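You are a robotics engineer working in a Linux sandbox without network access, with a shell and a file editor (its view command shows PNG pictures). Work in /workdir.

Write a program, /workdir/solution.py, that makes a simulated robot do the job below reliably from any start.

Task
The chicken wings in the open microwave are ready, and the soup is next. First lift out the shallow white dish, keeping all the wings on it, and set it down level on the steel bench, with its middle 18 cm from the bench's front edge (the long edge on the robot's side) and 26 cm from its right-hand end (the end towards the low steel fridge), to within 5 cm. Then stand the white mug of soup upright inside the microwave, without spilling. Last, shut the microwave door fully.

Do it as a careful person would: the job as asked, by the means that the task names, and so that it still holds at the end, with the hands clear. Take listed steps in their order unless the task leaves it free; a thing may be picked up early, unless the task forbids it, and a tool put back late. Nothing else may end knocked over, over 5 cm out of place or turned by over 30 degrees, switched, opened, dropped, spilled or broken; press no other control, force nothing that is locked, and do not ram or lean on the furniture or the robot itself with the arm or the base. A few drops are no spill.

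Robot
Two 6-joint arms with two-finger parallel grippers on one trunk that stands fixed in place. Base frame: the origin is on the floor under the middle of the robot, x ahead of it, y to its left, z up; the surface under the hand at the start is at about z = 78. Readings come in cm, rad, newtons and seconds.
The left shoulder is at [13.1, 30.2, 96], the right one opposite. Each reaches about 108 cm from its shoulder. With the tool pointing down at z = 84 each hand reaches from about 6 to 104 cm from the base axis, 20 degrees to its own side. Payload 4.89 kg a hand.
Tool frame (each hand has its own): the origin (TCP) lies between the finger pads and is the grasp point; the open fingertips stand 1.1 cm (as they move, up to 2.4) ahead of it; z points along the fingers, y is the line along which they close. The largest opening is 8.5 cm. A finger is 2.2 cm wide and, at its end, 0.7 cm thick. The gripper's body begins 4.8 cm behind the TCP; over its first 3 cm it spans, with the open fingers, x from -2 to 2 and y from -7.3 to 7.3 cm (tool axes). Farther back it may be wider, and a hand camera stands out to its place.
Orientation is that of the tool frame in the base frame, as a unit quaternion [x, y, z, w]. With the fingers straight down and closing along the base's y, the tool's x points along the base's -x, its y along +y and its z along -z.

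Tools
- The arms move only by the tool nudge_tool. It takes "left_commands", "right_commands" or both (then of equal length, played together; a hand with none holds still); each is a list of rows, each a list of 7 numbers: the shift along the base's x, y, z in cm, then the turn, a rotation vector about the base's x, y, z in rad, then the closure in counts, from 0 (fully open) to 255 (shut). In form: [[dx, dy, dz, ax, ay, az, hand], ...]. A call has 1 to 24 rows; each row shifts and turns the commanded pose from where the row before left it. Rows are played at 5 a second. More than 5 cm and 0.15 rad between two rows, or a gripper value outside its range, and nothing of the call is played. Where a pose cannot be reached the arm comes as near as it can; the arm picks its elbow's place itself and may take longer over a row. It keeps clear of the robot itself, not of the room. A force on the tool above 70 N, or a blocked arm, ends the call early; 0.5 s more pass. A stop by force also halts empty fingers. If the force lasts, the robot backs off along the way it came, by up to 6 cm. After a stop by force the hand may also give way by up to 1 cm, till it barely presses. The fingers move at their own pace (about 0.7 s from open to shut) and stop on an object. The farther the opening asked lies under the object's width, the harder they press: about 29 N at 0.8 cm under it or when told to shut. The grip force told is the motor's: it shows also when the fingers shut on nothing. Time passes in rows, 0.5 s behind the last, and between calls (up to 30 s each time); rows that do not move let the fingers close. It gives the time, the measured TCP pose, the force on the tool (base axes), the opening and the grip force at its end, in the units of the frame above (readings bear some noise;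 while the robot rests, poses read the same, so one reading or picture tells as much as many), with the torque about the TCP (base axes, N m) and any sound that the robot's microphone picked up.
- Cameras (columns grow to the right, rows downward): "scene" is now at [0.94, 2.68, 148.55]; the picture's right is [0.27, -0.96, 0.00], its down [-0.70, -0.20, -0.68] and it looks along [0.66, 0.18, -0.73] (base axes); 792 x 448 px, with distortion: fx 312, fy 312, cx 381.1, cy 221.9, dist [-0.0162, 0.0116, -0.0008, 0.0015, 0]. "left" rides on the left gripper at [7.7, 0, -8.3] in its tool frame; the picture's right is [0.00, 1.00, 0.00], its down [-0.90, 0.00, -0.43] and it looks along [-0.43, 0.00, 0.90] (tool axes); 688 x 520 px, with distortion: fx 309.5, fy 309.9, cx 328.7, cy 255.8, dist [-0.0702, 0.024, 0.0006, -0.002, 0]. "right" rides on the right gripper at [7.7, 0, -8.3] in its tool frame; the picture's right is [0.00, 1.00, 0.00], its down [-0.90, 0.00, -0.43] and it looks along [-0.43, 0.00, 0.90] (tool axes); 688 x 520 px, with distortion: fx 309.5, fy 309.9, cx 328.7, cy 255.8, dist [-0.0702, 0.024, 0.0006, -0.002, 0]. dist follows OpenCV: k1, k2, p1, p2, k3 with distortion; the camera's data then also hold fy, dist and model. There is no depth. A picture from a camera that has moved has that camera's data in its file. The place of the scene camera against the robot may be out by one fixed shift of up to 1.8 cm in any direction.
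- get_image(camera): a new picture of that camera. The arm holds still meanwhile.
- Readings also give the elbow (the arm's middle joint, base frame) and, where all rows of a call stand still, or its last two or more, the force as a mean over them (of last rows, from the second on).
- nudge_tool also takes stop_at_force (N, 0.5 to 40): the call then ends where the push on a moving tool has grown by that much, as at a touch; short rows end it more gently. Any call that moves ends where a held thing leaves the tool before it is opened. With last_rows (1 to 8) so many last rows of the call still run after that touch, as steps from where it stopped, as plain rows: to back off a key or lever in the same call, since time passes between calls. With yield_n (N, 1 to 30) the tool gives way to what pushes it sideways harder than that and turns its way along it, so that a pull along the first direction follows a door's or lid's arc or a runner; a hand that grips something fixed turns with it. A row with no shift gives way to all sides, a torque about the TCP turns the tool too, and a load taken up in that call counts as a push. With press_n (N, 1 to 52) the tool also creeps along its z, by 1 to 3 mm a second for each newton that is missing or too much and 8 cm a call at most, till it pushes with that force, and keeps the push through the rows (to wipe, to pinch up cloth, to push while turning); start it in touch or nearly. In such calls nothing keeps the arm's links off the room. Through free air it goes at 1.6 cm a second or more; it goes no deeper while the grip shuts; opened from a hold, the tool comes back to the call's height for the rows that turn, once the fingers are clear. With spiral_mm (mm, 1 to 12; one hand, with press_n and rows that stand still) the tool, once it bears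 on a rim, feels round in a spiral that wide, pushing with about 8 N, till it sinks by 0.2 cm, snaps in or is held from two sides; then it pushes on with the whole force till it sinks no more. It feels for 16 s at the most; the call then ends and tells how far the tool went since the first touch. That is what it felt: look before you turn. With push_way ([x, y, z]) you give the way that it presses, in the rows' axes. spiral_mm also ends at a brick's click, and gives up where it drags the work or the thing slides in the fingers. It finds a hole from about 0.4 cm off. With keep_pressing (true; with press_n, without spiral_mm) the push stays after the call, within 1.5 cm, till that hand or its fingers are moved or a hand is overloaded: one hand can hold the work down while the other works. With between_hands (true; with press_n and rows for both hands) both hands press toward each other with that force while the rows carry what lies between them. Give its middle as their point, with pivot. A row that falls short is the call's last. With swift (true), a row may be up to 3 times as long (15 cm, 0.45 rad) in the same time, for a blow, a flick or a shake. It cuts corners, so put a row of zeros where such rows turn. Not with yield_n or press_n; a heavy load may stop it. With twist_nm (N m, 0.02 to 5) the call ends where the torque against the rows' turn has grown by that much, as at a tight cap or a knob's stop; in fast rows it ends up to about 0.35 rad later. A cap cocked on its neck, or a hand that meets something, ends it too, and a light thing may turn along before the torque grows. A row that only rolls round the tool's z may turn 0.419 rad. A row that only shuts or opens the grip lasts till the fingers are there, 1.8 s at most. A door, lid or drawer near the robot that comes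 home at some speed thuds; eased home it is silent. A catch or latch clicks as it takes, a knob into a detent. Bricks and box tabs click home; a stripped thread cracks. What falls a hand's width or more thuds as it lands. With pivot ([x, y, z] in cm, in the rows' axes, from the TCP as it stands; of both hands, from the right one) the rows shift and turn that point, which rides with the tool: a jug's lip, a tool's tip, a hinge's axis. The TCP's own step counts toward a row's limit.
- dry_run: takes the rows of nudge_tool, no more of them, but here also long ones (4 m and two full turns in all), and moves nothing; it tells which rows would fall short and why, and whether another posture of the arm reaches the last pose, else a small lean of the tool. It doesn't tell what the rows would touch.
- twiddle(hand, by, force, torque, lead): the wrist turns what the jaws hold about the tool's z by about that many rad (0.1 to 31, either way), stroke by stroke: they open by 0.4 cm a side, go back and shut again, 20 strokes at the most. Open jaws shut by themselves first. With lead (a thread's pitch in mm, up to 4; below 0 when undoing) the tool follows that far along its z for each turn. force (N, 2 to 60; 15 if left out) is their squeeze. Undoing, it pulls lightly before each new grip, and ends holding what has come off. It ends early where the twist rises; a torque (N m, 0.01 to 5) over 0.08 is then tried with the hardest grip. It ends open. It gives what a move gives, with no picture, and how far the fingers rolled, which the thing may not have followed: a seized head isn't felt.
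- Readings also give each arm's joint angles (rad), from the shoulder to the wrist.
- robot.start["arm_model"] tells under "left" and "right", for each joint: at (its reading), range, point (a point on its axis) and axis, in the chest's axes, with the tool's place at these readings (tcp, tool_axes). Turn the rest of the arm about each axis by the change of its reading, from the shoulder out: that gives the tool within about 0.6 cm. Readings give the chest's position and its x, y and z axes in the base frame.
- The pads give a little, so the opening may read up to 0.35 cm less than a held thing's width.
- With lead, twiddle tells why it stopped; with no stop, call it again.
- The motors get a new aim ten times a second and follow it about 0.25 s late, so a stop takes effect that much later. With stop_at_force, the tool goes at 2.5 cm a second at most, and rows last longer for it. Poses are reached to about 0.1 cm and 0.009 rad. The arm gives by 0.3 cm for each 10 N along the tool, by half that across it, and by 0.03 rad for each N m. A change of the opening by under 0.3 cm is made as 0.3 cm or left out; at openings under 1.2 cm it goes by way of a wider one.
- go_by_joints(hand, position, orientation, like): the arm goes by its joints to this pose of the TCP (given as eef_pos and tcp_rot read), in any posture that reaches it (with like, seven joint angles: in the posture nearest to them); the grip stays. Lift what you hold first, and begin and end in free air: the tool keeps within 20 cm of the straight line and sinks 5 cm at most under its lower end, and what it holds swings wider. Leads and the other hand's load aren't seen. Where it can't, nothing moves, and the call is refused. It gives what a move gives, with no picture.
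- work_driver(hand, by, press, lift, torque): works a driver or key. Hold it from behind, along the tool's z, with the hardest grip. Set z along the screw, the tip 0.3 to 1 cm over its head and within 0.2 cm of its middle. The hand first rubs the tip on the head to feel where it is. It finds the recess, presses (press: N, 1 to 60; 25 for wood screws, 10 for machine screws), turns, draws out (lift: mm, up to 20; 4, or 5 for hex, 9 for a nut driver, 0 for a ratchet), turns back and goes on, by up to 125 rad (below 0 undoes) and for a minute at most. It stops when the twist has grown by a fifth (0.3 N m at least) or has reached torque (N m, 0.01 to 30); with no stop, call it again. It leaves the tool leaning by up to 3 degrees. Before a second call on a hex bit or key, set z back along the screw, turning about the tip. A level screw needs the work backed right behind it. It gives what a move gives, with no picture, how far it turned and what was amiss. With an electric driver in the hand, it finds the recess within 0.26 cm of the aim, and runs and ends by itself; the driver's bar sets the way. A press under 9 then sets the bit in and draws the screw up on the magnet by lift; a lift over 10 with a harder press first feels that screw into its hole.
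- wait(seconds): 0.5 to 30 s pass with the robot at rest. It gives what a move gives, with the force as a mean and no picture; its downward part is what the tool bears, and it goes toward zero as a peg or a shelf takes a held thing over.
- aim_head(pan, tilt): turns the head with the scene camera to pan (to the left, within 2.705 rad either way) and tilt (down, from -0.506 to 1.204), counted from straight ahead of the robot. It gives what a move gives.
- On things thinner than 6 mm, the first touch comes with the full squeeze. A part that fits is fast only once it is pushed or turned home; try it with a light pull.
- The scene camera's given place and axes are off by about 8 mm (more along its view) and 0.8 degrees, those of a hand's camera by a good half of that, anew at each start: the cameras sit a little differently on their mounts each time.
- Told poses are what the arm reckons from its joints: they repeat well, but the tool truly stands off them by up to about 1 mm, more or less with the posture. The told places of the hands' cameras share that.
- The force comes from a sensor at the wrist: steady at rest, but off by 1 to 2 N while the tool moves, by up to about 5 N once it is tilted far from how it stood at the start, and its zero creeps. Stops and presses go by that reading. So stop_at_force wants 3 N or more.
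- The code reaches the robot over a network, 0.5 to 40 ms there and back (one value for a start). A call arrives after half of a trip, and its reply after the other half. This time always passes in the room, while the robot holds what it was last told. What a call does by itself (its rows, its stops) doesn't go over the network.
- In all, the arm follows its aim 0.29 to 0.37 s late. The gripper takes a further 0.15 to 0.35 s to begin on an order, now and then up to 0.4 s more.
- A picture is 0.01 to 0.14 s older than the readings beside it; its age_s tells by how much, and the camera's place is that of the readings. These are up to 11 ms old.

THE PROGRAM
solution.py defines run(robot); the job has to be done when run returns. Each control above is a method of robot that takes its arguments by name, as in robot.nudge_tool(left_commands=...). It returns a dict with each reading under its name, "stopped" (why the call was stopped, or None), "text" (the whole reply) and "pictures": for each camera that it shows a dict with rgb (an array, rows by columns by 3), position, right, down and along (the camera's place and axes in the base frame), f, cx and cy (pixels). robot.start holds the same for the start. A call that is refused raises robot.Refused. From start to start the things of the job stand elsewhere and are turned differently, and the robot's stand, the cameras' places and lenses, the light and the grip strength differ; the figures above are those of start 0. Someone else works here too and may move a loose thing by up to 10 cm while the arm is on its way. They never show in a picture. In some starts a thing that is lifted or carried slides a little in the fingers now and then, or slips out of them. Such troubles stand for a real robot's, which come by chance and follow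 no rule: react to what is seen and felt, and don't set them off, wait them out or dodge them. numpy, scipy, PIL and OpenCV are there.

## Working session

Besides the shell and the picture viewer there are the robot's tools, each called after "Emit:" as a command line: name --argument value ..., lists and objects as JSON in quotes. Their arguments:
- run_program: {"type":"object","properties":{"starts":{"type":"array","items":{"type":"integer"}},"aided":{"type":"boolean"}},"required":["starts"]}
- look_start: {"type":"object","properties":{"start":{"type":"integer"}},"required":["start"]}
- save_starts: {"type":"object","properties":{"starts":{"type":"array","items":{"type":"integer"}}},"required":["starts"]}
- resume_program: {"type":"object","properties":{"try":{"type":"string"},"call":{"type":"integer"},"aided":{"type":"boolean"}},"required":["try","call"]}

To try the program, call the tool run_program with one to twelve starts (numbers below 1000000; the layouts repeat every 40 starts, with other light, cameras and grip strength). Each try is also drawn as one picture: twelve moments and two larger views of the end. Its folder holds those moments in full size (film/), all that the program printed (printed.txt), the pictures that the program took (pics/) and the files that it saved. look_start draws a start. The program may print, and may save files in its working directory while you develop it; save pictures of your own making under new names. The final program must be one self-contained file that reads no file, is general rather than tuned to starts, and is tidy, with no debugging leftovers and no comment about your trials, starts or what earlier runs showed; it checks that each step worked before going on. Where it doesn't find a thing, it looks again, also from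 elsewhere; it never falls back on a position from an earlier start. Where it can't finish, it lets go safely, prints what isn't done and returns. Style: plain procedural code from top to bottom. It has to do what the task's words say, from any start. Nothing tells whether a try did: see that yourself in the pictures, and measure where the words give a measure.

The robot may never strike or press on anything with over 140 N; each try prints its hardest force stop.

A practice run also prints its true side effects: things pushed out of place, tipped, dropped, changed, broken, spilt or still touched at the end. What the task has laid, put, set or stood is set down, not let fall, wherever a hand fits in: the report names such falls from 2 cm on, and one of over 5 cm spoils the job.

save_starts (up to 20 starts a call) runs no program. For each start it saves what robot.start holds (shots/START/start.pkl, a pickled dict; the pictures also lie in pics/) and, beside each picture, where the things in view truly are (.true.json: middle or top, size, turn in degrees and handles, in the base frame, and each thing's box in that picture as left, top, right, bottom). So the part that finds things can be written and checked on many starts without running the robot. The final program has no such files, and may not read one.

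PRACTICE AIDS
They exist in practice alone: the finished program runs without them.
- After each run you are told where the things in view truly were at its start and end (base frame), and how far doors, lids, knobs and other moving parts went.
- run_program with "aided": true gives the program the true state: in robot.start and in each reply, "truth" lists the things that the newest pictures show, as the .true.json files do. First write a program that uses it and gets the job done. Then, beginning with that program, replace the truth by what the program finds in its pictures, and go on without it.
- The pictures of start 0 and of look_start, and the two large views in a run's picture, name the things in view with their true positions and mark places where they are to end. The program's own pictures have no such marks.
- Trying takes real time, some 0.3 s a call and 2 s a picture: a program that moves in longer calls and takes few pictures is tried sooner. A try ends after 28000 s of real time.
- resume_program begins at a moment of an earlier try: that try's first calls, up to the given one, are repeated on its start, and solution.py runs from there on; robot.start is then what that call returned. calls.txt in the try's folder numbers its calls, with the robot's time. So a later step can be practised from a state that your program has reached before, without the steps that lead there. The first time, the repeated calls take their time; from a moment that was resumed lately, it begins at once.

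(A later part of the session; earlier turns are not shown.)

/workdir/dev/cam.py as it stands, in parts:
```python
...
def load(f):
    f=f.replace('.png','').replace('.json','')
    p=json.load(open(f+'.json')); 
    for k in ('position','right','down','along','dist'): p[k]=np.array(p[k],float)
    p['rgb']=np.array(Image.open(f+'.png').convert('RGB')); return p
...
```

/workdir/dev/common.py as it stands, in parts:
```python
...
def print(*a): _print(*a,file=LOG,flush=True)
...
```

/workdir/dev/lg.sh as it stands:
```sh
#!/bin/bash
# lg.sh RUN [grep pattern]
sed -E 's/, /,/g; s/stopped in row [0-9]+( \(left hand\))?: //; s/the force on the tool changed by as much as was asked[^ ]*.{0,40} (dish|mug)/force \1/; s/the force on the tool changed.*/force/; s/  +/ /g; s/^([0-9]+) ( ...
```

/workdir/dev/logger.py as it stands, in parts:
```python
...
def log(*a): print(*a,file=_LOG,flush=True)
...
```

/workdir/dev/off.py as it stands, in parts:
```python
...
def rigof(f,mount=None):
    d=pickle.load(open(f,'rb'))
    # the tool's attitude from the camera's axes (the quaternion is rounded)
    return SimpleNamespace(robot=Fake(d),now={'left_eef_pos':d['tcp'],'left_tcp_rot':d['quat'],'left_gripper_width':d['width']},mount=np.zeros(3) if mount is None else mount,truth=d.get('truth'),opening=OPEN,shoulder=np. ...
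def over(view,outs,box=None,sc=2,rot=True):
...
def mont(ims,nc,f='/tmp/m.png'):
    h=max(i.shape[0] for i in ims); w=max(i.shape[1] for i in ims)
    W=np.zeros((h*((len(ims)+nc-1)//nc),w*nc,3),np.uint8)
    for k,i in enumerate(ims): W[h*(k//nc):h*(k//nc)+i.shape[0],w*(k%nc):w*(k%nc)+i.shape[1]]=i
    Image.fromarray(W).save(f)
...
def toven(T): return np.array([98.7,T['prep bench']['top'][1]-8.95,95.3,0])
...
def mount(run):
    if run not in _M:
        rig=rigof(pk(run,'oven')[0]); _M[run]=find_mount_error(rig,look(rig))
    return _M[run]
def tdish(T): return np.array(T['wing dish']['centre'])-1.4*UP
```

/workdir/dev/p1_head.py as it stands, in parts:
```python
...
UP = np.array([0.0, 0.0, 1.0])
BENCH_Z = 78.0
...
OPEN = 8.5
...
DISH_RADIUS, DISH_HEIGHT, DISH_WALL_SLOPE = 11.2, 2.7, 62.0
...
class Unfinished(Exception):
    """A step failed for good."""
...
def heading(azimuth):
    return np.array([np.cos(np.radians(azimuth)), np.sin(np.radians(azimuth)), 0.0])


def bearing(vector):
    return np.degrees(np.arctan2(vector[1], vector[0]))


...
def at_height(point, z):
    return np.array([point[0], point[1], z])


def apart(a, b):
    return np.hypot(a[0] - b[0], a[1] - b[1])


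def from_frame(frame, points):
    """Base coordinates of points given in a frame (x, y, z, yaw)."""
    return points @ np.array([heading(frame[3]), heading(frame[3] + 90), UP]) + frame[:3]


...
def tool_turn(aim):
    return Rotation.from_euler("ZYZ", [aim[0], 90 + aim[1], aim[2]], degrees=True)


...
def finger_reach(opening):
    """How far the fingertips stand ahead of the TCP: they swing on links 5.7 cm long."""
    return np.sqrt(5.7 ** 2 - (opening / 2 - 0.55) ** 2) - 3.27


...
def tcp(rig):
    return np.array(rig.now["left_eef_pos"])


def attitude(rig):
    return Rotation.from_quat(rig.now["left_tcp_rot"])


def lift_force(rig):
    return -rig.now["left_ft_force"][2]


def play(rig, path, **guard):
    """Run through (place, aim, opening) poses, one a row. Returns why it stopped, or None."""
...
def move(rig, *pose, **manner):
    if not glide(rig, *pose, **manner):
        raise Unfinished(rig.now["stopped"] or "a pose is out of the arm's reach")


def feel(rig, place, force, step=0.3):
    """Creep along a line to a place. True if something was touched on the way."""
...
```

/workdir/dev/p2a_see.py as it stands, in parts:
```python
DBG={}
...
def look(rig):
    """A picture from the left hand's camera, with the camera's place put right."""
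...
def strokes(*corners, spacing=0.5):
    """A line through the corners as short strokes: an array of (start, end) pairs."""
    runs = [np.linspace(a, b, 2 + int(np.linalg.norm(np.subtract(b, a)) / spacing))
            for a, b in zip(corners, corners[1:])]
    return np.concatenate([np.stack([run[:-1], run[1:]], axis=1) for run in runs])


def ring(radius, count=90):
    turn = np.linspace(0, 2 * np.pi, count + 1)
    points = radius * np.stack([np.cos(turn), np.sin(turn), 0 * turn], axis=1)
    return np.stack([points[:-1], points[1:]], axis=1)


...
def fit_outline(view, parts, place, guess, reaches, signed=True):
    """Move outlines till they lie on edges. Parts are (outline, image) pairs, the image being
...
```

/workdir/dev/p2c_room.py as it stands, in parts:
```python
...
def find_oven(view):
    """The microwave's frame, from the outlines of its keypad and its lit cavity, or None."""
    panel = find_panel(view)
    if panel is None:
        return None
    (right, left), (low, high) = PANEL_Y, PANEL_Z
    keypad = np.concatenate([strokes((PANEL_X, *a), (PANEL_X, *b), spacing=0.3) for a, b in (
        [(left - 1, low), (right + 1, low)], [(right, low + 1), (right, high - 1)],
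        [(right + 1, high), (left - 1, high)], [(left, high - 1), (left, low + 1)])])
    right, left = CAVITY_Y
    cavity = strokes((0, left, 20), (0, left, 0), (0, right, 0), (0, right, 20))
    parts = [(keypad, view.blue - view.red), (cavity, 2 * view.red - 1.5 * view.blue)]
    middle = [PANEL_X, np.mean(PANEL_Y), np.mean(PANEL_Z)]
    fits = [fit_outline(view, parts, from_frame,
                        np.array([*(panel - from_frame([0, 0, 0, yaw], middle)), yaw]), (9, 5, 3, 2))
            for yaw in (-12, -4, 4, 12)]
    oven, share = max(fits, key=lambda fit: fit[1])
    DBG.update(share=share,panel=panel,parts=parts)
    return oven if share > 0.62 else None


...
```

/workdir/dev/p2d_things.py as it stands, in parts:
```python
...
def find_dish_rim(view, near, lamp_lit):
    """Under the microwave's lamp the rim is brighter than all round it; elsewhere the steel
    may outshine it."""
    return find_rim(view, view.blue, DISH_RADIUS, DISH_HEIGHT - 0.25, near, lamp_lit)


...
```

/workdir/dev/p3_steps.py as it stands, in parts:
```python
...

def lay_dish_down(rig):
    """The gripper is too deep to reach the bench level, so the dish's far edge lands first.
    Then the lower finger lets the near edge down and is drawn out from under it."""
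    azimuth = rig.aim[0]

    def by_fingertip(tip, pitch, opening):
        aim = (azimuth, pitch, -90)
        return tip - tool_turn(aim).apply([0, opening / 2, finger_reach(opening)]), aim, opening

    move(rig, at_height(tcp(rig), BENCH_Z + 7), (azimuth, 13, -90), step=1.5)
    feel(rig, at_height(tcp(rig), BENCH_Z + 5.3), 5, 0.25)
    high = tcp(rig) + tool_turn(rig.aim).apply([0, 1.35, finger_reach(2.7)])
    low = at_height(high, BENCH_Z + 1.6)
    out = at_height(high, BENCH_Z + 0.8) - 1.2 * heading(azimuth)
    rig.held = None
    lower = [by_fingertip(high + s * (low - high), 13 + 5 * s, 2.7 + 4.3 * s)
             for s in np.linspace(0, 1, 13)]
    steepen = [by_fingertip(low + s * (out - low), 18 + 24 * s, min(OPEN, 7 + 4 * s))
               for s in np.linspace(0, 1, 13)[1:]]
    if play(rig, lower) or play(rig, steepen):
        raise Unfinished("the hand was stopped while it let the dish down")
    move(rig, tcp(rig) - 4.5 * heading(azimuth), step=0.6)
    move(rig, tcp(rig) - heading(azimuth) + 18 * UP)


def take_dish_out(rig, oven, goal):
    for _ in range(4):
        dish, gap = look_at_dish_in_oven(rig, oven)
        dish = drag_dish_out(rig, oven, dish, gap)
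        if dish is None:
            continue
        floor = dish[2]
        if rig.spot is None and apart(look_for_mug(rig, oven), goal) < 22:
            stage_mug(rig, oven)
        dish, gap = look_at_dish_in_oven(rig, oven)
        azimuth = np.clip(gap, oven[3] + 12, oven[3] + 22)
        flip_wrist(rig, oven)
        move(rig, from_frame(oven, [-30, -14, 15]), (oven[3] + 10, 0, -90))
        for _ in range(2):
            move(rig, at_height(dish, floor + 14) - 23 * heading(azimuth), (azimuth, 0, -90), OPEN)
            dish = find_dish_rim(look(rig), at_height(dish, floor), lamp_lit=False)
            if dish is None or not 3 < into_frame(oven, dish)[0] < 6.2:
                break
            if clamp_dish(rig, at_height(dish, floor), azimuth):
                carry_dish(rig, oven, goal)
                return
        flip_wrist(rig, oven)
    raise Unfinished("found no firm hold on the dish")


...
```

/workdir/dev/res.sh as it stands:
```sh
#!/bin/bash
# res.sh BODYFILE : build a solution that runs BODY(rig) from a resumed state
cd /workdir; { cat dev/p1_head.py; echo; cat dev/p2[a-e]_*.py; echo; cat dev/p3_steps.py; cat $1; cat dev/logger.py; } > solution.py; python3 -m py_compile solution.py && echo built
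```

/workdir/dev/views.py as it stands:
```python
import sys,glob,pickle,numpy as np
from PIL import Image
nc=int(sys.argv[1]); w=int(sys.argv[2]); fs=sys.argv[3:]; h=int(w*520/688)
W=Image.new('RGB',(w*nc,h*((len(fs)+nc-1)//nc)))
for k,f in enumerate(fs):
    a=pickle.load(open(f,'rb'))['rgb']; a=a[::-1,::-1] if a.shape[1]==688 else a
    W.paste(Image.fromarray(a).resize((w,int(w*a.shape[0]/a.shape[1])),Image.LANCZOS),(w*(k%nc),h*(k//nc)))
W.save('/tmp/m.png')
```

View /tmp/m.png

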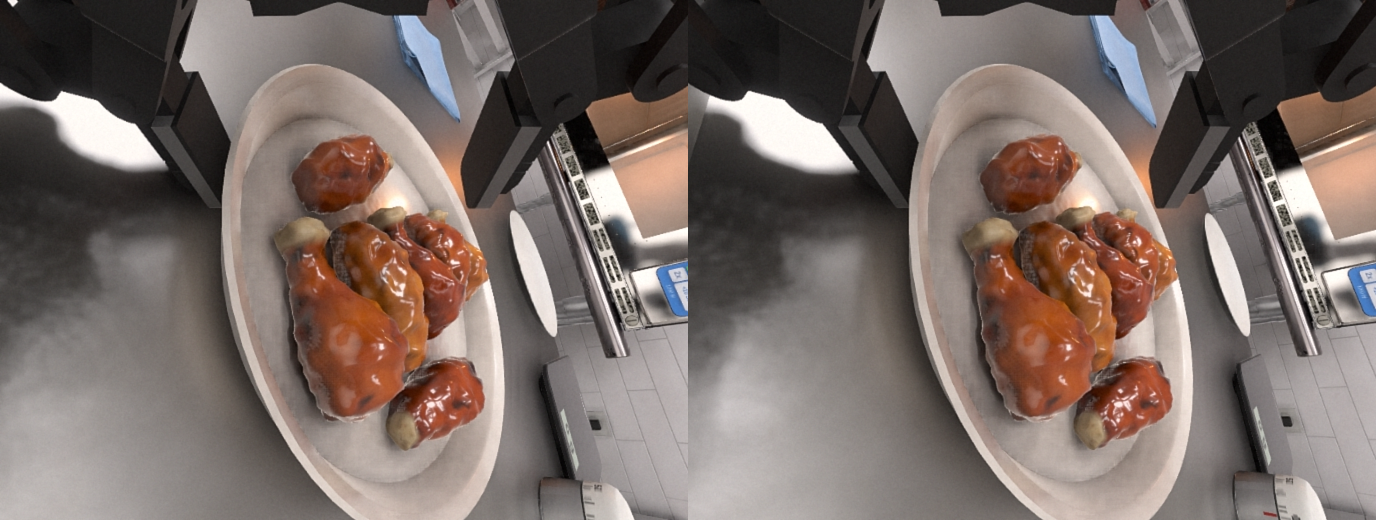

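```bash
cd /workdir; cat > /tmp/b1.py <<'E'

def run(robot):
    az=np.degrees(np.arctan2(5.3-42,42.2-5.9))+35.5
    rig = SimpleNamespace(robot=robot, now=robot.start, aim=(az, 42, -90), opening=OPEN, held=None,
                          shoulder=np.array([5.9,42,96]), mount=np.array([-0.52,-0.35,0.56]), spot=None, clicked=False)
    def by_fingertip(tip, pitch, opening=OPEN):
        aim = (az, pitch, -90)
        return tip - tool_turn(aim).apply([0, opening / 2, finger_reach(opening)]), aim, opening
    t=tcp(rig)+tool_turn(rig.aim).apply([0,OPEN/2,finger_reach(OPEN)]); log('tip',t)
    for back,z,pitch in [(0.5,.75,46),(1,.7,50),(1.5,.6,53),(1.7,.5,55),(1.7,.4,55),(1.7,.3,55),(2.2,.4,55),(2.7,.4,55),(3.2,.4,55),(3.7,.4,55),(4.2,.4,55)]:
        q=by_fingertip(at_height(t,78+z)-back*heading(az),pitch)
        play(rig,[((tcp(rig)+q[0])/2,(az,(rig.aim[1]+pitch)/2,-90),OPEN),q]); log(back,z,pitch,(tcp(rig)+attitude(rig).apply([0,OPEN/2,finger_reach(OPEN)])).round(2))
        if z==.5: look(rig)
E
dev/res.sh /tmp/b1.py
```

```text
built
```

Emit:
resume_program --try "019_start100" --call 40 --aided true

```text
start 100: the program ran to its end; ended at 110 s after 12 calls; force stops 0; side effects: none; picture: runs/022_start100/film.png
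truly, at the start (base frame, cm): wing dish middle [111.3, 31.4, 96.7], turned -90.0 degrees; prep bench top [59.5, 43.0, 78.0], turned -90.0 degrees; mug middle [31.9, 34.8, 82.7], turned 57.0 degrees; microwave top [118.9, 33.8, 95.3], turned -90.0 degrees; microwave door middle [75.4, 52.3, 108.2], turned to 85.0 degrees (shut 0.0, open 105.0); dial middle [64.0, -15.0, 82.8], turned to 0.0 degrees (shut 0.0, open 355.0); kitchen timer middle [64.0, -15.0, 79.7], turned -110.0 degrees
truly, at the end (base frame, cm): wing dish middle [40.5, 5.2, 79.4], turned -91.0 degrees; prep bench top [59.5, 43.0, 78.0], turned -90.0 degrees; mug middle [31.9, 34.8, 82.7], turned 57.0 degrees; microwave top [118.9, 33.8, 95.3], turned -90.0 degrees; microwave door middle [75.4, 52.3, 108.2], turned to 85.0 degrees (shut 0.0, open 105.0); chicken drumette middle [36.7, 10.2, 80.1], turned 33.0 degrees; chicken drumette middle [34.2, 2.6, 80.2], turned 107.0 degrees; chicken wing flat middle [37.3, 3.6, 80.0], turned -67.0 degrees; chicken drumette middle [40.5, 5.4, 80.3], turned 114.0 degrees; chicken wing flat middle [44.0, 6.4, 80.2], turned -70.0 degrees; chicken wing flat middle [41.5, -1.2, 80.1], turned -167.0 degrees; chicken drumette middle [47.4, 7.8, 80.1], turned 112.0 degrees; utensil drawer middle [42.5, 14.0, 66.7], slid to 0.0 (shut 0.0, open 36.0); dial middle [64.0, -15.0, 82.8], turned to 0.0 degrees (shut 0.0, open 355.0); kitchen timer middle [64.0, -15.0, 79.7], turned -110.0 degrees; microfibre cloth middle [59.5, 39.5, 78.3], its own corners [[51.4, 46.6, 78.1], [51.4, 46.0, 78.3], [51.8, 46.1, 78.4], [52.1, 46.4, 78.6]], 27% lying open
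truly, parts that move: microwave door turns from 0 (shut) to 105 (open) degrees: 85 at the start, 85 to 85 on the way, 85 at the end; dial turns from 0 (shut) to 355 (open) degrees: 0 at the start, 0 to 0 on the way, 0 at the end; utensil drawer slides from 0 (shut) to 360 (open) mm: 0 at the start, 0 to 0 on the way, 0 at the end
```

```bash
cd /workdir; dev/lg.sh 022_start100 | grep -v PIC | sed -E 's/mug\[[^ ]* //; s/ wt .*//' | cut -c1-330; python3 dev/views.py 1 688 runs/022_start100/0*.pkl
```

```text
tip [34.92833405 6.57970914 78.7784104 ]
1 run/run 98.6 p [36.78,6.28,82.51] F [0.4,-2.1,-4.3] w 8.36 gf 0.7 dish[43.3,4.8,80.1]-91/4
0.5 0.75 46 [34.48 6.68 78.8 ]
2 run/run 99.7 p [36.41,6.3,82.2] F [0.4,-2.2,-4.5] w 8.36 gf 1.0 dish[43.3,4.8,79.7]-90/2
1 0.7 50 [33.88 6.74 78.65]
3 run/run 100.7 p [36.2,6.4,82.0] F [1.1,-2.0,-4.2] w 8.32 gf 0.5 dish[43.3,4.8,79.5]-91/1
1.5 0.6 53 [33.51 6.87 78.58]
4 run/run 101.7 p [36.14,6.28,81.8] F [2.0,-0.9,-3.8] w 8.27 gf 0.0 dish[43.1,4.7,79.5]-90/1
1.7 0.5 55 [33.29 6.79 78.51]
6 run/run 102.8 p [36.03,6.44,81.72] F [1.9,-2.1,-4.0] w 8.27 gf 0.0 dish[43.0,4.8,79.4]-91/0
1.7 0.4 55 [33.2 6.91 78.41]
7 run/run 103.8 p [36.09,6.36,81.69] F [0.0,-1.3,-3.8] w 8.36 gf 0.7 dish[43.0,4.8,79.4]-90/0
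1.7 0.3 55 [33.27 6.84 78.37]
8 run/run 104.9 p [35.68,6.48,81.69] F [2.2,-2.8,-1.7] w 8.27 gf 0.1 dish[42.7,4.9,79.4]-91/0
2.2 0.4 55 [32.86 6.96 78.37]
9 run/run 106.5 p [35.01,6.55,81.71] F [1.7,-2.0,-3.7] w 8.51 gf 0.0 dish[41.9,5.0,79.4]-91/0
2.7 0.4 55 [32.19 7.05 78.39]
10 run/run 107.5 p [34.72,6.59,81.7] F [3.2,-2.0,-3.6] w 8.47 gf 0.0 dish[41.6,5.0,79.4]-91/0
3.2 0.4 55 [31.88 7.09 78.4 ]
11 run/run 108.6 p [34.06,6.75,81.74] F [2.1,-1.6,-3.7] w 8.51 gf 0.1 dish[40.9,5.1,79.4]-91/0
3.7 0.4 55 [31.22 7.25 78.44]
12 run/run 109.6 p [33.56,6.81,81.76] F [0.6,-1.8,-1.2] w 8.51 gf 0.1 dish[40.5,5.2,79.4]-91/0
4.2 0.4 55 [30.75 7.3 78.43]
```

View /tmp/m.png

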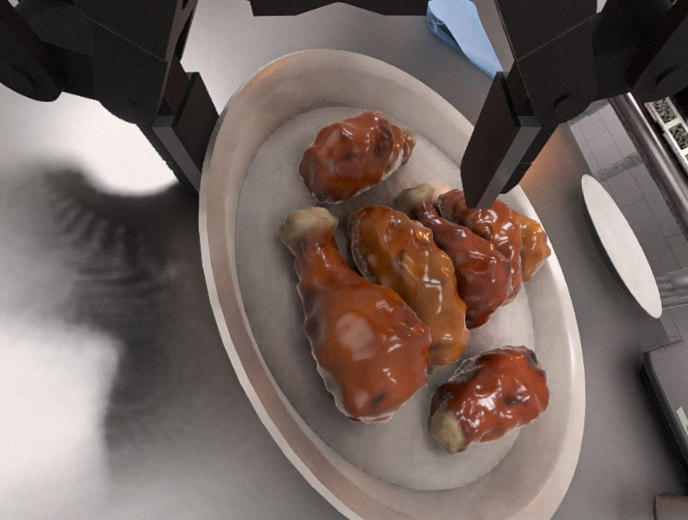

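```bash
cd /workdir; python3 - <<'E'
s=open('dev/p3_steps.py').read()
a=s.index('def lay_dish_down'); b=s.index('def take_dish_out')
new='''def lay_dish_down(rig):
    """The gripper is too deep to reach the bench level, so the dish's far edge lands first.
    Then the lower finger lets the near edge down and slips out from under it, briskly, as
    the dish would ride along on a slow fingertip."""
    azimuth = rig.aim[0]

    def by_fingertip(tip, pitch, opening):
        aim = (azimuth, pitch, -90)
        return tip - tool_turn(aim).apply([0, opening / 2, finger_reach(opening)]), aim, opening

    move(rig, at_height(tcp(rig), BENCH_Z + 7), (azimuth, 13, -90), step=1.5)
    feel(rig, at_height(tcp(rig), BENCH_Z + 5.3), 5, 0.25)
    high = tcp(rig) + tool_turn(rig.aim).apply([0, 1.35, finger_reach(2.7)])
    low = at_height(high, BENCH_Z + 1.6)
    out = at_height(high, BENCH_Z + 0.6) - 0.8 * heading(azimuth)
    rig.held = None
    lower = [by_fingertip(high + s * (low - high), 13 + 5 * s, 2.7 + 4.3 * s)
             for s in np.linspace(0, 1, 13)]
    steepen = [by_fingertip(low + s * (out - low), 18 + 28 * s, min(OPEN, 7 + 4 * s))
               for s in np.linspace(0, 1, 13)[1:]]
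    if play(rig, lower) or play(rig, steepen):
        raise Unfinished("the hand was stopped while it let the dish down")
    loaded = lift_force(rig)
    for _ in range(3):
        play(rig, [(tcp(rig) - 4.5 * heading(azimuth), rig.aim, OPEN)] * 2)
        if loaded - lift_force(rig) > 1.2:
            break
    move(rig, tcp(rig) - heading(azimuth) + 18 * UP)


'''
open('dev/p3_steps.py','w').write(s[:a]+new+s[b:])
E
cat > /tmp/b1.py <<'E'

def run(robot):
    z=Rotation.from_quat(robot.start['left_tcp_rot']).apply(UP)
    rig = SimpleNamespace(robot=robot, now=robot.start, aim=(bearing(z), 4, -90), opening=2.25, held=None,
                          shoulder=np.array([5.9,42,96]), mount=np.array([-0.52,-0.35,0.56]), spot=None, clicked=False)
    lay_dish_down(rig)
E
dev/res.sh /tmp/b1.py; grep -h "carry_dish" runs/019_*/log.txt | grep move | cut -c1-40
```

```text
built
36 move/carry_dish 85.7 p [34.13, 6.65, 
36 move/carry_dish 85.9 p [34.37, 6.46, 
36 move/carry_dish 85.8 p [32.8, 11.56, 
36 move/carry_dish 89.2 p [34.18, 7.95, 
36 move/carry_dish 85.5 p [34.44, 15.59,
36 move/carry_dish 87.1 p [33.28, 11.06,
36 move/carry_dish 87.6 p [32.99, 7.15, 
36 move/carry_dish 88.0 p [34.09, 6.88, 
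36 move/carry_dish 85.7 p [34.14, 7.01, 
54 move/carry_dish 121.0 p [34.37, 6.13,
```

Emit:
resume_program --try "019_start100" --call 36 --aided true

```text
start 100: the program ran to its end; ended at 101 s after 6 calls; force stops 0; side effects: none; picture: runs/023_start100/film.png
truly, at the start (base frame, cm): wing dish middle [111.3, 31.4, 96.7], turned -90.0 degrees; prep bench top [59.5, 43.0, 78.0], turned -90.0 degrees; mug middle [31.9, 34.8, 82.7], turned 57.0 degrees; microwave top [118.9, 33.8, 95.3], turned -90.0 degrees; microwave door middle [75.4, 52.3, 108.2], turned to 85.0 degrees (shut 0.0, open 105.0); dial middle [64.0, -15.0, 82.8], turned to 0.0 degrees (shut 0.0, open 355.0); kitchen timer middle [64.0, -15.0, 79.7], turned -110.0 degrees
truly, at the end (base frame, cm): wing dish middle [43.5, 4.8, 79.4], turned -91.0 degrees; prep bench top [59.5, 43.0, 78.0], turned -90.0 degrees; mug middle [31.9, 34.8, 82.7], turned 57.0 degrees; microwave top [118.9, 33.8, 95.3], turned -90.0 degrees; microwave door middle [75.4, 52.3, 108.2], turned to 85.0 degrees (shut 0.0, open 105.0); chicken drumette middle [37.1, 2.2, 80.2], turned 106.0 degrees; chicken drumette middle [39.6, 9.8, 80.1], turned 33.0 degrees; chicken wing flat middle [40.3, 3.2, 80.0], turned -67.0 degrees; chicken drumette middle [43.5, 5.0, 80.3], turned 114.0 degrees; chicken wing flat middle [47.0, 5.9, 80.2], turned -71.0 degrees; chicken wing flat middle [44.5, -1.5, 80.1], turned -167.0 degrees; chicken drumette middle [50.4, 7.4, 80.1], turned 112.0 degrees; utensil drawer middle [42.5, 14.0, 66.7], slid to 0.0 (shut 0.0, open 36.0); dial middle [64.0, -15.0, 82.8], turned to 0.0 degrees (shut 0.0, open 355.0); kitchen timer middle [64.0, -15.0, 79.7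], turned -110.0 degrees
truly, parts that move: microwave door turns from 0 (shut) to 105 (open) degrees: 85 at the start, 85 to 85 on the way, 85 at the end; dial turns from 0 (shut) to 355 (open) degrees: 0 at the start, 0 to 0 on the way, 0 at the end; full power key slides from 0 (shut) to 2 (open) mm: -0 at the start, -0 to -0 on the way, -0 at the end; medium power key slides from 0 (shut) to 2 (open) mm: -0 at the start, -0 to -0 on the way, -0 at the end; time key slides from 0 (shut) to 2 (open) mm: -0 at the start, -0 to -0 on the way, -0 at the end; half power key slides from 0 (shut) to 2 (open) mm: -0 at the start, -0 to -0 on the way, -0 at the end; defrost key slides from 0 (shut) to 2 (open) mm: -0 at the start, -0 to -0 on the way, -0 at the end; stop key slides from 0 (shut) to 2 (open) mm: -0 at the start, -0 to -0 on the way, -0 at the end
```

```bash
cd /workdir; dev/lg.sh 023_start100 | grep -v PIC | sed -E 's/mug\[[^ ]* //; s/ wt .*(7.9:[^/]*\/[0-9]*).*/ \1/' | cut -c1-330
```

```text
1 lay_dish_down 89.3 p [34.1,6.67,85.0] F [1.0,-3.7,-9.1] w 2.64 gf 20.0 dish[43.1,4.8,83.0]-91/12 7.9:(-6.1 -2.7 2.1)/12
2 feel:lay_dish_down 91.4 p [34.1,6.73,83.29] F [1.4,-4.2,-8.6] w 2.64 gf 20.2 dish[43.1,4.8,81.3]-91/12 7.9:(-6.1 -2.7 2.1)/12
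3 lay_dish_down/run 94.6 p [35.62,6.42,83.5] F [-0.5,-3.3,-5.4] w 7.13 gf 1.3 dish[43.2,4.8,80.4]-91/7 7.9:(-6.2 -2.7 1.6)/7
4 lay_dish_down/run 97.6 p [37.6,6.09,82.3] F [-0.6,-1.5,-4.1] w 8.36 gf 0.6 dish[43.6,4.8,80.2]-91/5 7.9:(-6.2 -2.7 1.4)/5
5 lay_dish_down/run 98.7 p [33.26,6.82,82.35] F [1.4,-1.9,-1.2] w 8.32 gf 0.0 dish[43.5,4.8,79.4]-91/0 7.9:(-6.4 -2.7 0.8)/0
6 lay_dish_down 100.7 p [32.21,7.07,100.33] F [0.9,-2.4,-2.1] w 8.32 gf 0.1 dish[43.5,4.8,79.4]-91/0 7.9:(-6.4 -2.7 0.8)/0
```

```bash
cd /workdir; cat > /tmp/t20.py <<'E'
exec(open('/workdir/dev/off.py').read())
ims=[]
for r in sys.argv[1:]:
    f=sorted(glob.glob(f'/workdir/runs/{r}/*_microwave.pkl'))
    f=[x for x in f if re.search(r'/\d+_microwave',x)][-1]
    d=pickle.load(open(f,'rb')); rig=rigof(f,d['mount']); v=look(rig); o=find_oven(v); T=toven(d['truth'])
    print(r,o,T,DBG['share'])
    out=np.concatenate([p for p,_ in DBG['parts']])
    ims.append(over(v,[(from_frame(o,out),(0,255,0)),(from_frame(T,out),(255,0,0))],box=(130,100,560,400),sc=2))
mont(ims,2)
E
python3 /tmp/t20.py 019_start104 019_start100 018_start3 019_start105
```

```text
019_start104 [100.29  43.91  95.38  -2.65] [98.7  44.05 95.3   0.  ] 0.7382920110192838
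019_start100 [98.54 34.08 95.54 -0.71] [98.7  34.05 95.3   0.  ] 0.8209366391184573
018_start3 [98.74 53.82 95.51 -0.09] [98.7  54.05 95.3   0.  ] 0.8347107438016529
019_start105 [98.66 38.94 95.48  0.01] [98.7  39.05 95.3   0.  ] 0.8953168044077136
```

View /tmp/m.png

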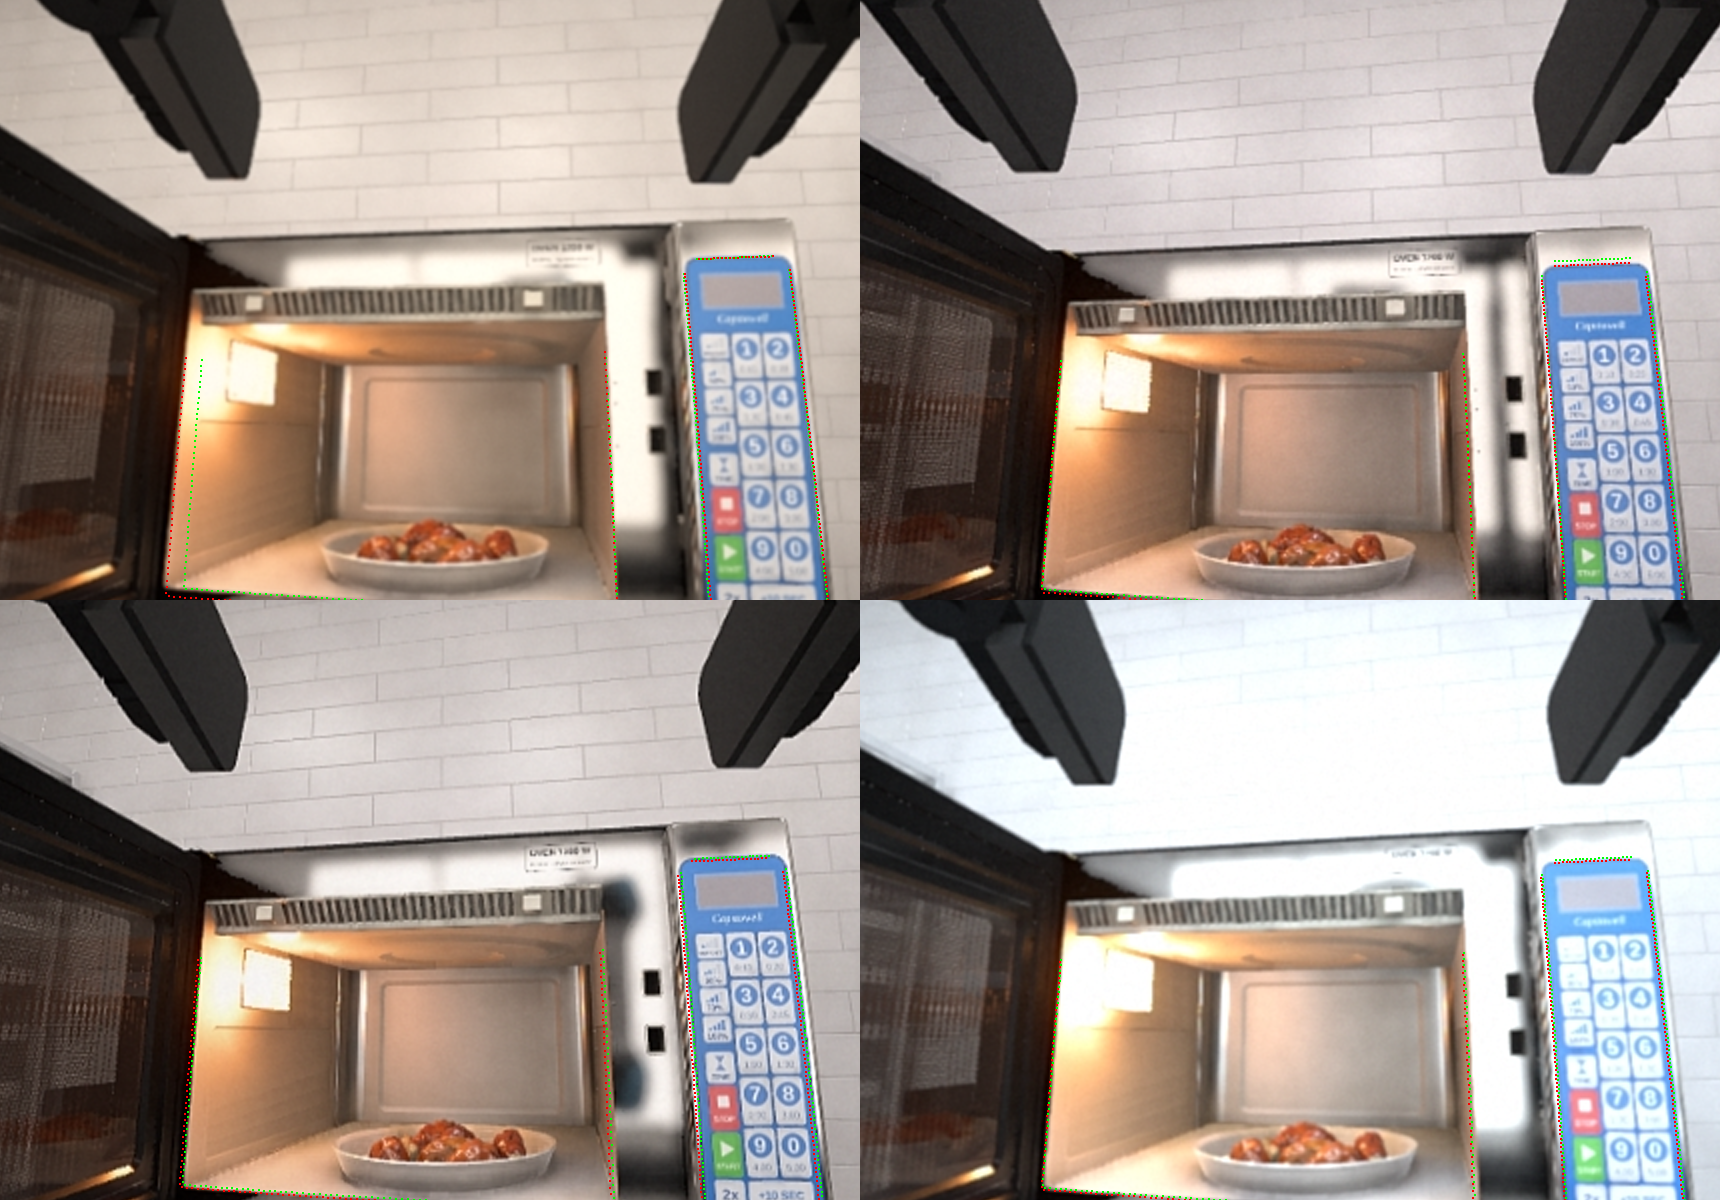

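```bash
cd /workdir; python3 - <<'E'
s=open('dev/p2c_room.py').read()
s=s.replace("""    cavity = strokes((0, left, 20), (0, left, 0), (0, right, 0), (0, right, 20))
    parts = [(keypad, view.blue - view.red), (cavity, 2 * view.red - 1.5 * view.blue)]
""","""    parts = [(keypad, view.blue - view.red),
             (strokes((0, left, 22), (0, left, 0), spacing=0.3), view.green),
             (strokes((0, left, 0), (0, right, 0), (0, right, 20)), 2 * view.red - 1.5 * view.blue)]
""")
s=s.replace("for yaw in (-12, -4, 4, 12)]","for yaw in range(-12, 13, 3)]")
open('dev/p2c_room.py','w').write(s)
E
cat > /tmp/t21.py <<'E'
exec(open('/workdir/dev/off.py').read())
import time
R={0:[],1:[]}
for r in sorted(glob.glob('/workdir/runs/01[1389]_*')):
    f=[x for x in sorted(glob.glob(r+'/*.pkl')) if re.search(r'/\d+_(microwave|oven\d?)\.pkl',x)]
    for k,x in enumerate(f):
        d=pickle.load(open(x,'rb')); m=d.get('mount'); m=mount(r) if m is None else m
        rig=rigof(x,m); v=look(rig); t=time.time(); o=find_oven(v); T=toven(d['truth'])
        if o is None: print(x,None,DBG.get('share')); continue
        R[int(abs(m).max()>0)].append([*(o-T),DBG['share'],time.time()-t])
        if abs(o-T)[3]>1.0: print(x,o-T,DBG['share'])
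for k,a in R.items():
    a=np.array(a); print(k,len(a),'mean',a.mean(0),'sd',a.std(0),'min',a.min(0),'max',a.max(0),sep='\n ')
E
python3 /tmp/t21.py
```

```text
/workdir/runs/019_start104/01_microwave.pkl [ 0.09  0.11  0.49 -1.39] 0.7247474747474747
/workdir/runs/019_start91/01_microwave.pkl [-0.51 -0.39  0.33 -1.06] 0.9116161616161617
0
 12
 mean
 [-0.45  0.07 -0.13 -0.38  0.88  0.34]
 sd
 [0.53 0.35 0.4  0.56 0.05 0.02]
 min
 [-1.3  -0.41 -0.81 -1.39  0.72  0.3 ]
 max
 [0.39 0.91 0.49 0.69 0.94 0.4 ]
1
 25
 mean
 [-0.1  -0.    0.09 -0.27  0.85  0.35]
 sd
 [0.09 0.26 0.23 0.43 0.04 0.03]
 min
 [-0.25 -0.4  -0.32 -0.89  0.7   0.29]
 max
 [0.06 0.72 0.58 0.58 0.92 0.42]
```

```bash
cd /workdir; cat > /tmp/t22.py <<'E'
exec(open('/workdir/dev/off.py').read())
rng=np.random.default_rng(0); ims=[]
for name,lit in (('dish_in_microwave',True),('drag_dish_out',True),('take_dish_out',False),('dish_on_bench',False)):
    tr=[];fa=[]
    for x in sorted(glob.glob(f'/workdir/runs/01[89]_*/*_{name}.pkl')):
        d=pickle.load(open(x,'rb')); v=look(rigof(x,d['mount'])); t=tdish(d['truth'])
        find_dish_rim(v,t+[1,1,0],lit); tr.append([DBG['share'],DBG['vote'],*(DBG['foot']-t)])
        if DBG['share']<0.62: print(x,np.array(tr[-1])); ims.append(over(v,[(ring(DISH_RADIUS)+DBG['foot']+2.45*UP,(0,255,0))],sc=1))
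        for k in range(2):
            find_dish_rim(v,t+7.5*heading(rng.uniform(0,360)),lit)
            if apart(DBG['foot'],t)>1 and abs(DBG['foot'][2]-t[2])<1.5: fa.append([DBG['share'],DBG['vote']])
    tr=np.array(tr); fa=np.array(fa)
    print(name,len(tr),'true min',tr[:,:2].min(0),'err mean',tr[:,2:].mean(0),'sd',tr[:,2:].std(0),'| false max',fa.max(0))
mont(ims[:4],2)
E
python3 /tmp/t22.py
```

```text
/workdir/runs/019_start103/05_dish_in_microwave.pkl [ 0.6   0.5  -0.21 -0.2   0.54]
/workdir/runs/019_start103/08_dish_in_microwave.pkl [ 0.54  0.64  0.14 -0.11  0.17]
dish_in_microwave 24 true min [0.54 0.5 ] err mean [-0.04 -0.21  0.02] sd [0.09 0.12 0.18] | false max [0.3  0.27]
/workdir/runs/019_start100/06_drag_dish_out.pkl [ 0.59  0.47  0.78 -0.29 -0.09]
/workdir/runs/019_start104/06_drag_dish_out.pkl [ 0.59  0.53  0.65 -0.46 -0.02]
drag_dish_out 12 true min [0.59 0.47] err mean [ 0.21 -0.24 -0.02] sd [0.38 0.1  0.07] | false max [0.29 0.25]
/workdir/runs/019_start91/13_take_dish_out.pkl [ 0.48  0.74  1.33  0.43 -0.32]
take_dish_out 12 true min [0.48 0.74] err mean [ 0.26  0.35 -0.02] sd [0.38 0.13 0.21] | false max [0.47 0.7 ]
dish_on_bench 13 true min [0.91 0.88] err mean [ 0.12  0.04 -0.18] sd [0.16 0.2  0.08] | false max [0.34 0.43]
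```

View /tmp/m.png

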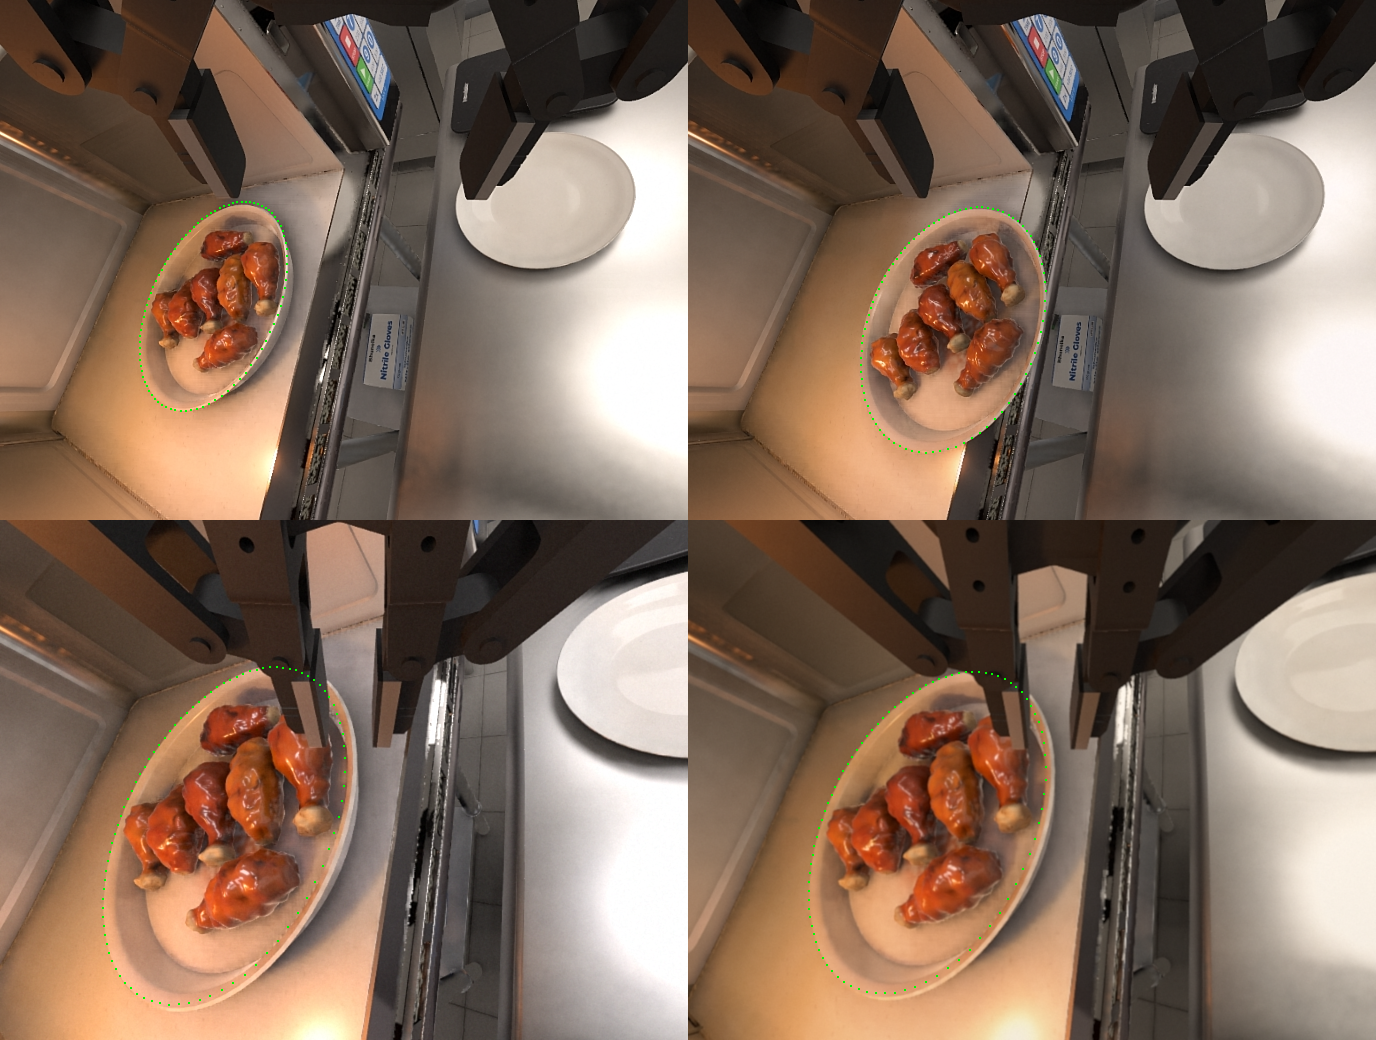

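```bash
cd /workdir; cat > /tmp/t23.py <<'E'
exec(open('/workdir/dev/off.py').read())
rng=np.random.default_rng(0)
def still(view,dish,lit,reaches=(8,4,3,2)):
    return fit_outline(view,[(ring(DISH_RADIUS)+(DISH_HEIGHT-.25)*UP,view.blue)],np.add,dish,reaches,lit)
for name,lit in (('drag_dish_out',True),('take_dish_out',False)):
    tr=[];fa=[]
    for x in sorted(glob.glob(f'/workdir/runs/01[89]_*/*_{name}.pkl')):
        n=int(x.split('/')[-1][:2]); p=glob.glob(x.rsplit('/',1)[0]+f'/{n-1:02d}_*')[0]
        d=pickle.load(open(p,'rb')); t=tdish(d['truth']); e=find_dish_rim(look(rigof(p,d['mount'])),t+[.5,.5,.1],True)
        d=pickle.load(open(x,'rb')); v=look(rigof(x,d['mount']))
        if not lit: e[2]=95.33
        f,s=still(v,e,lit); tr.append([s,*(f-e),np.linalg.norm(f-e)])
        for r in (1,1.5,2,3,5,8):
          for k in range(3):
            g=e+r*heading(rng.uniform(0,360)); f,s=still(v,g,lit); fa.append([r,s,np.linalg.norm(f-g)])
    print(name); print(np.array(tr).T); fa=np.array(fa)
    for r in (1,1.5,2,3,5,8):
        a=fa[fa[:,0]==r]; print(r,np.sort(a[a[:,2]<1,1])[::-1][:8])
E
python3 /tmp/t23.py; for r in runs/019_* runs/018_*; do grep -E "set_fingers/clamp_dish|move/carry_dish" $r/log.txt | head -2| python3 -c "
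import sys,re,numpy as np
L=sys.stdin.read().split('\n'); l=L[0]; p=eval(re.search(r' p (\[.*?\])',l)[1]); d=eval(re.search(r'dish(\[.*?\])',l)[1]); print(round(np.hypot(p[0]-d[0],p[1]-d[1]),2),re.search(r'dish\[.*?\](\S+)',L[1])[1],end=' | ')"; done
```

```text
drag_dish_out
[[ 0.8   0.67  0.8   0.79  0.68  0.51  0.78  0.64  0.64  0.73  0.81  0.78]
 [ 0.05 -0.05  0.02  0.    0.06  0.09  0.05  0.    0.04  0.03  0.03  0.06]
 [-0.04 -0.07 -0.02 -0.   -0.11  0.12  0.08  0.04 -0.09 -0.01 -0.    0.1 ]
 [ 0.06  0.12  0.01  0.1  -0.01 -0.17 -0.05  0.02 -0.08  0.01  0.01  0.17]
 [ 0.09  0.14  0.03  0.1   0.13  0.22  0.1   0.04  0.13  0.03  0.03  0.21]]
1 [0.81 0.81 0.78 0.66 0.64 0.64 0.64 0.64]
1.5 [0.6  0.56 0.5  0.5  0.48 0.46 0.46 0.41]
2 [0.39 0.32 0.19 0.18 0.18 0.18 0.18 0.18]
3 [0.21 0.21 0.2  0.2  0.2  0.2  0.19 0.19]
5 [0.24 0.22 0.22 0.21 0.21 0.2  0.2  0.2 ]
8 [0.21 0.2  0.2  0.19 0.19 0.19 0.19 0.18]
take_dish_out
[[ 0.8   0.71  0.72  0.8   0.78  0.84  0.7   0.7   0.77  0.77  0.76  0.72]
 [ 0.4   0.34  0.01 -0.15  0.36 -0.08 -0.21 -0.19  0.4   0.25 -0.12 -0.33]
 [ 0.46  0.5   0.48  0.48  0.14  0.4   0.96  0.73  0.37  0.58  0.6   0.72]
 [-0.2   0.21  0.19  0.25 -0.09 -0.45  0.05  0.17 -0.18 -0.08  0.05  0.55]
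 [ 0.64  0.64  0.52  0.56  0.4   0.61  0.98  0.78  0.58  0.64  0.61  0.97]]
1 [0.79 0.78 0.77 0.77 0.77 0.76 0.74 0.73]
1.5 [0.8  0.79 0.77 0.76 0.71 0.7  0.69 0.61]
2 [0.52 0.48 0.42 0.41 0.39 0.38 0.36 0.36]
3 [0.39 0.37 0.36 0.33 0.32 0.32 0.31 0.31]
5 [0.42 0.41 0.41 0.37 0.37 0.36 0.36 0.34]
8 [0.37 0.36 0.34 0.34 0.33 0.33 0.33 0.32]
9.38 -91/3 | 9.6 -91/3 | 9.06 -87/3 | 9.34 -88/3 | 9.56 -83/4 | 9.09 -88/3 | 9.65 -91/3 | 9.17 -91/3 | 9.53 -91/4 | 9.78 -90/3 | 8.99 -87/3 | 9.27 -72/3 | 
```

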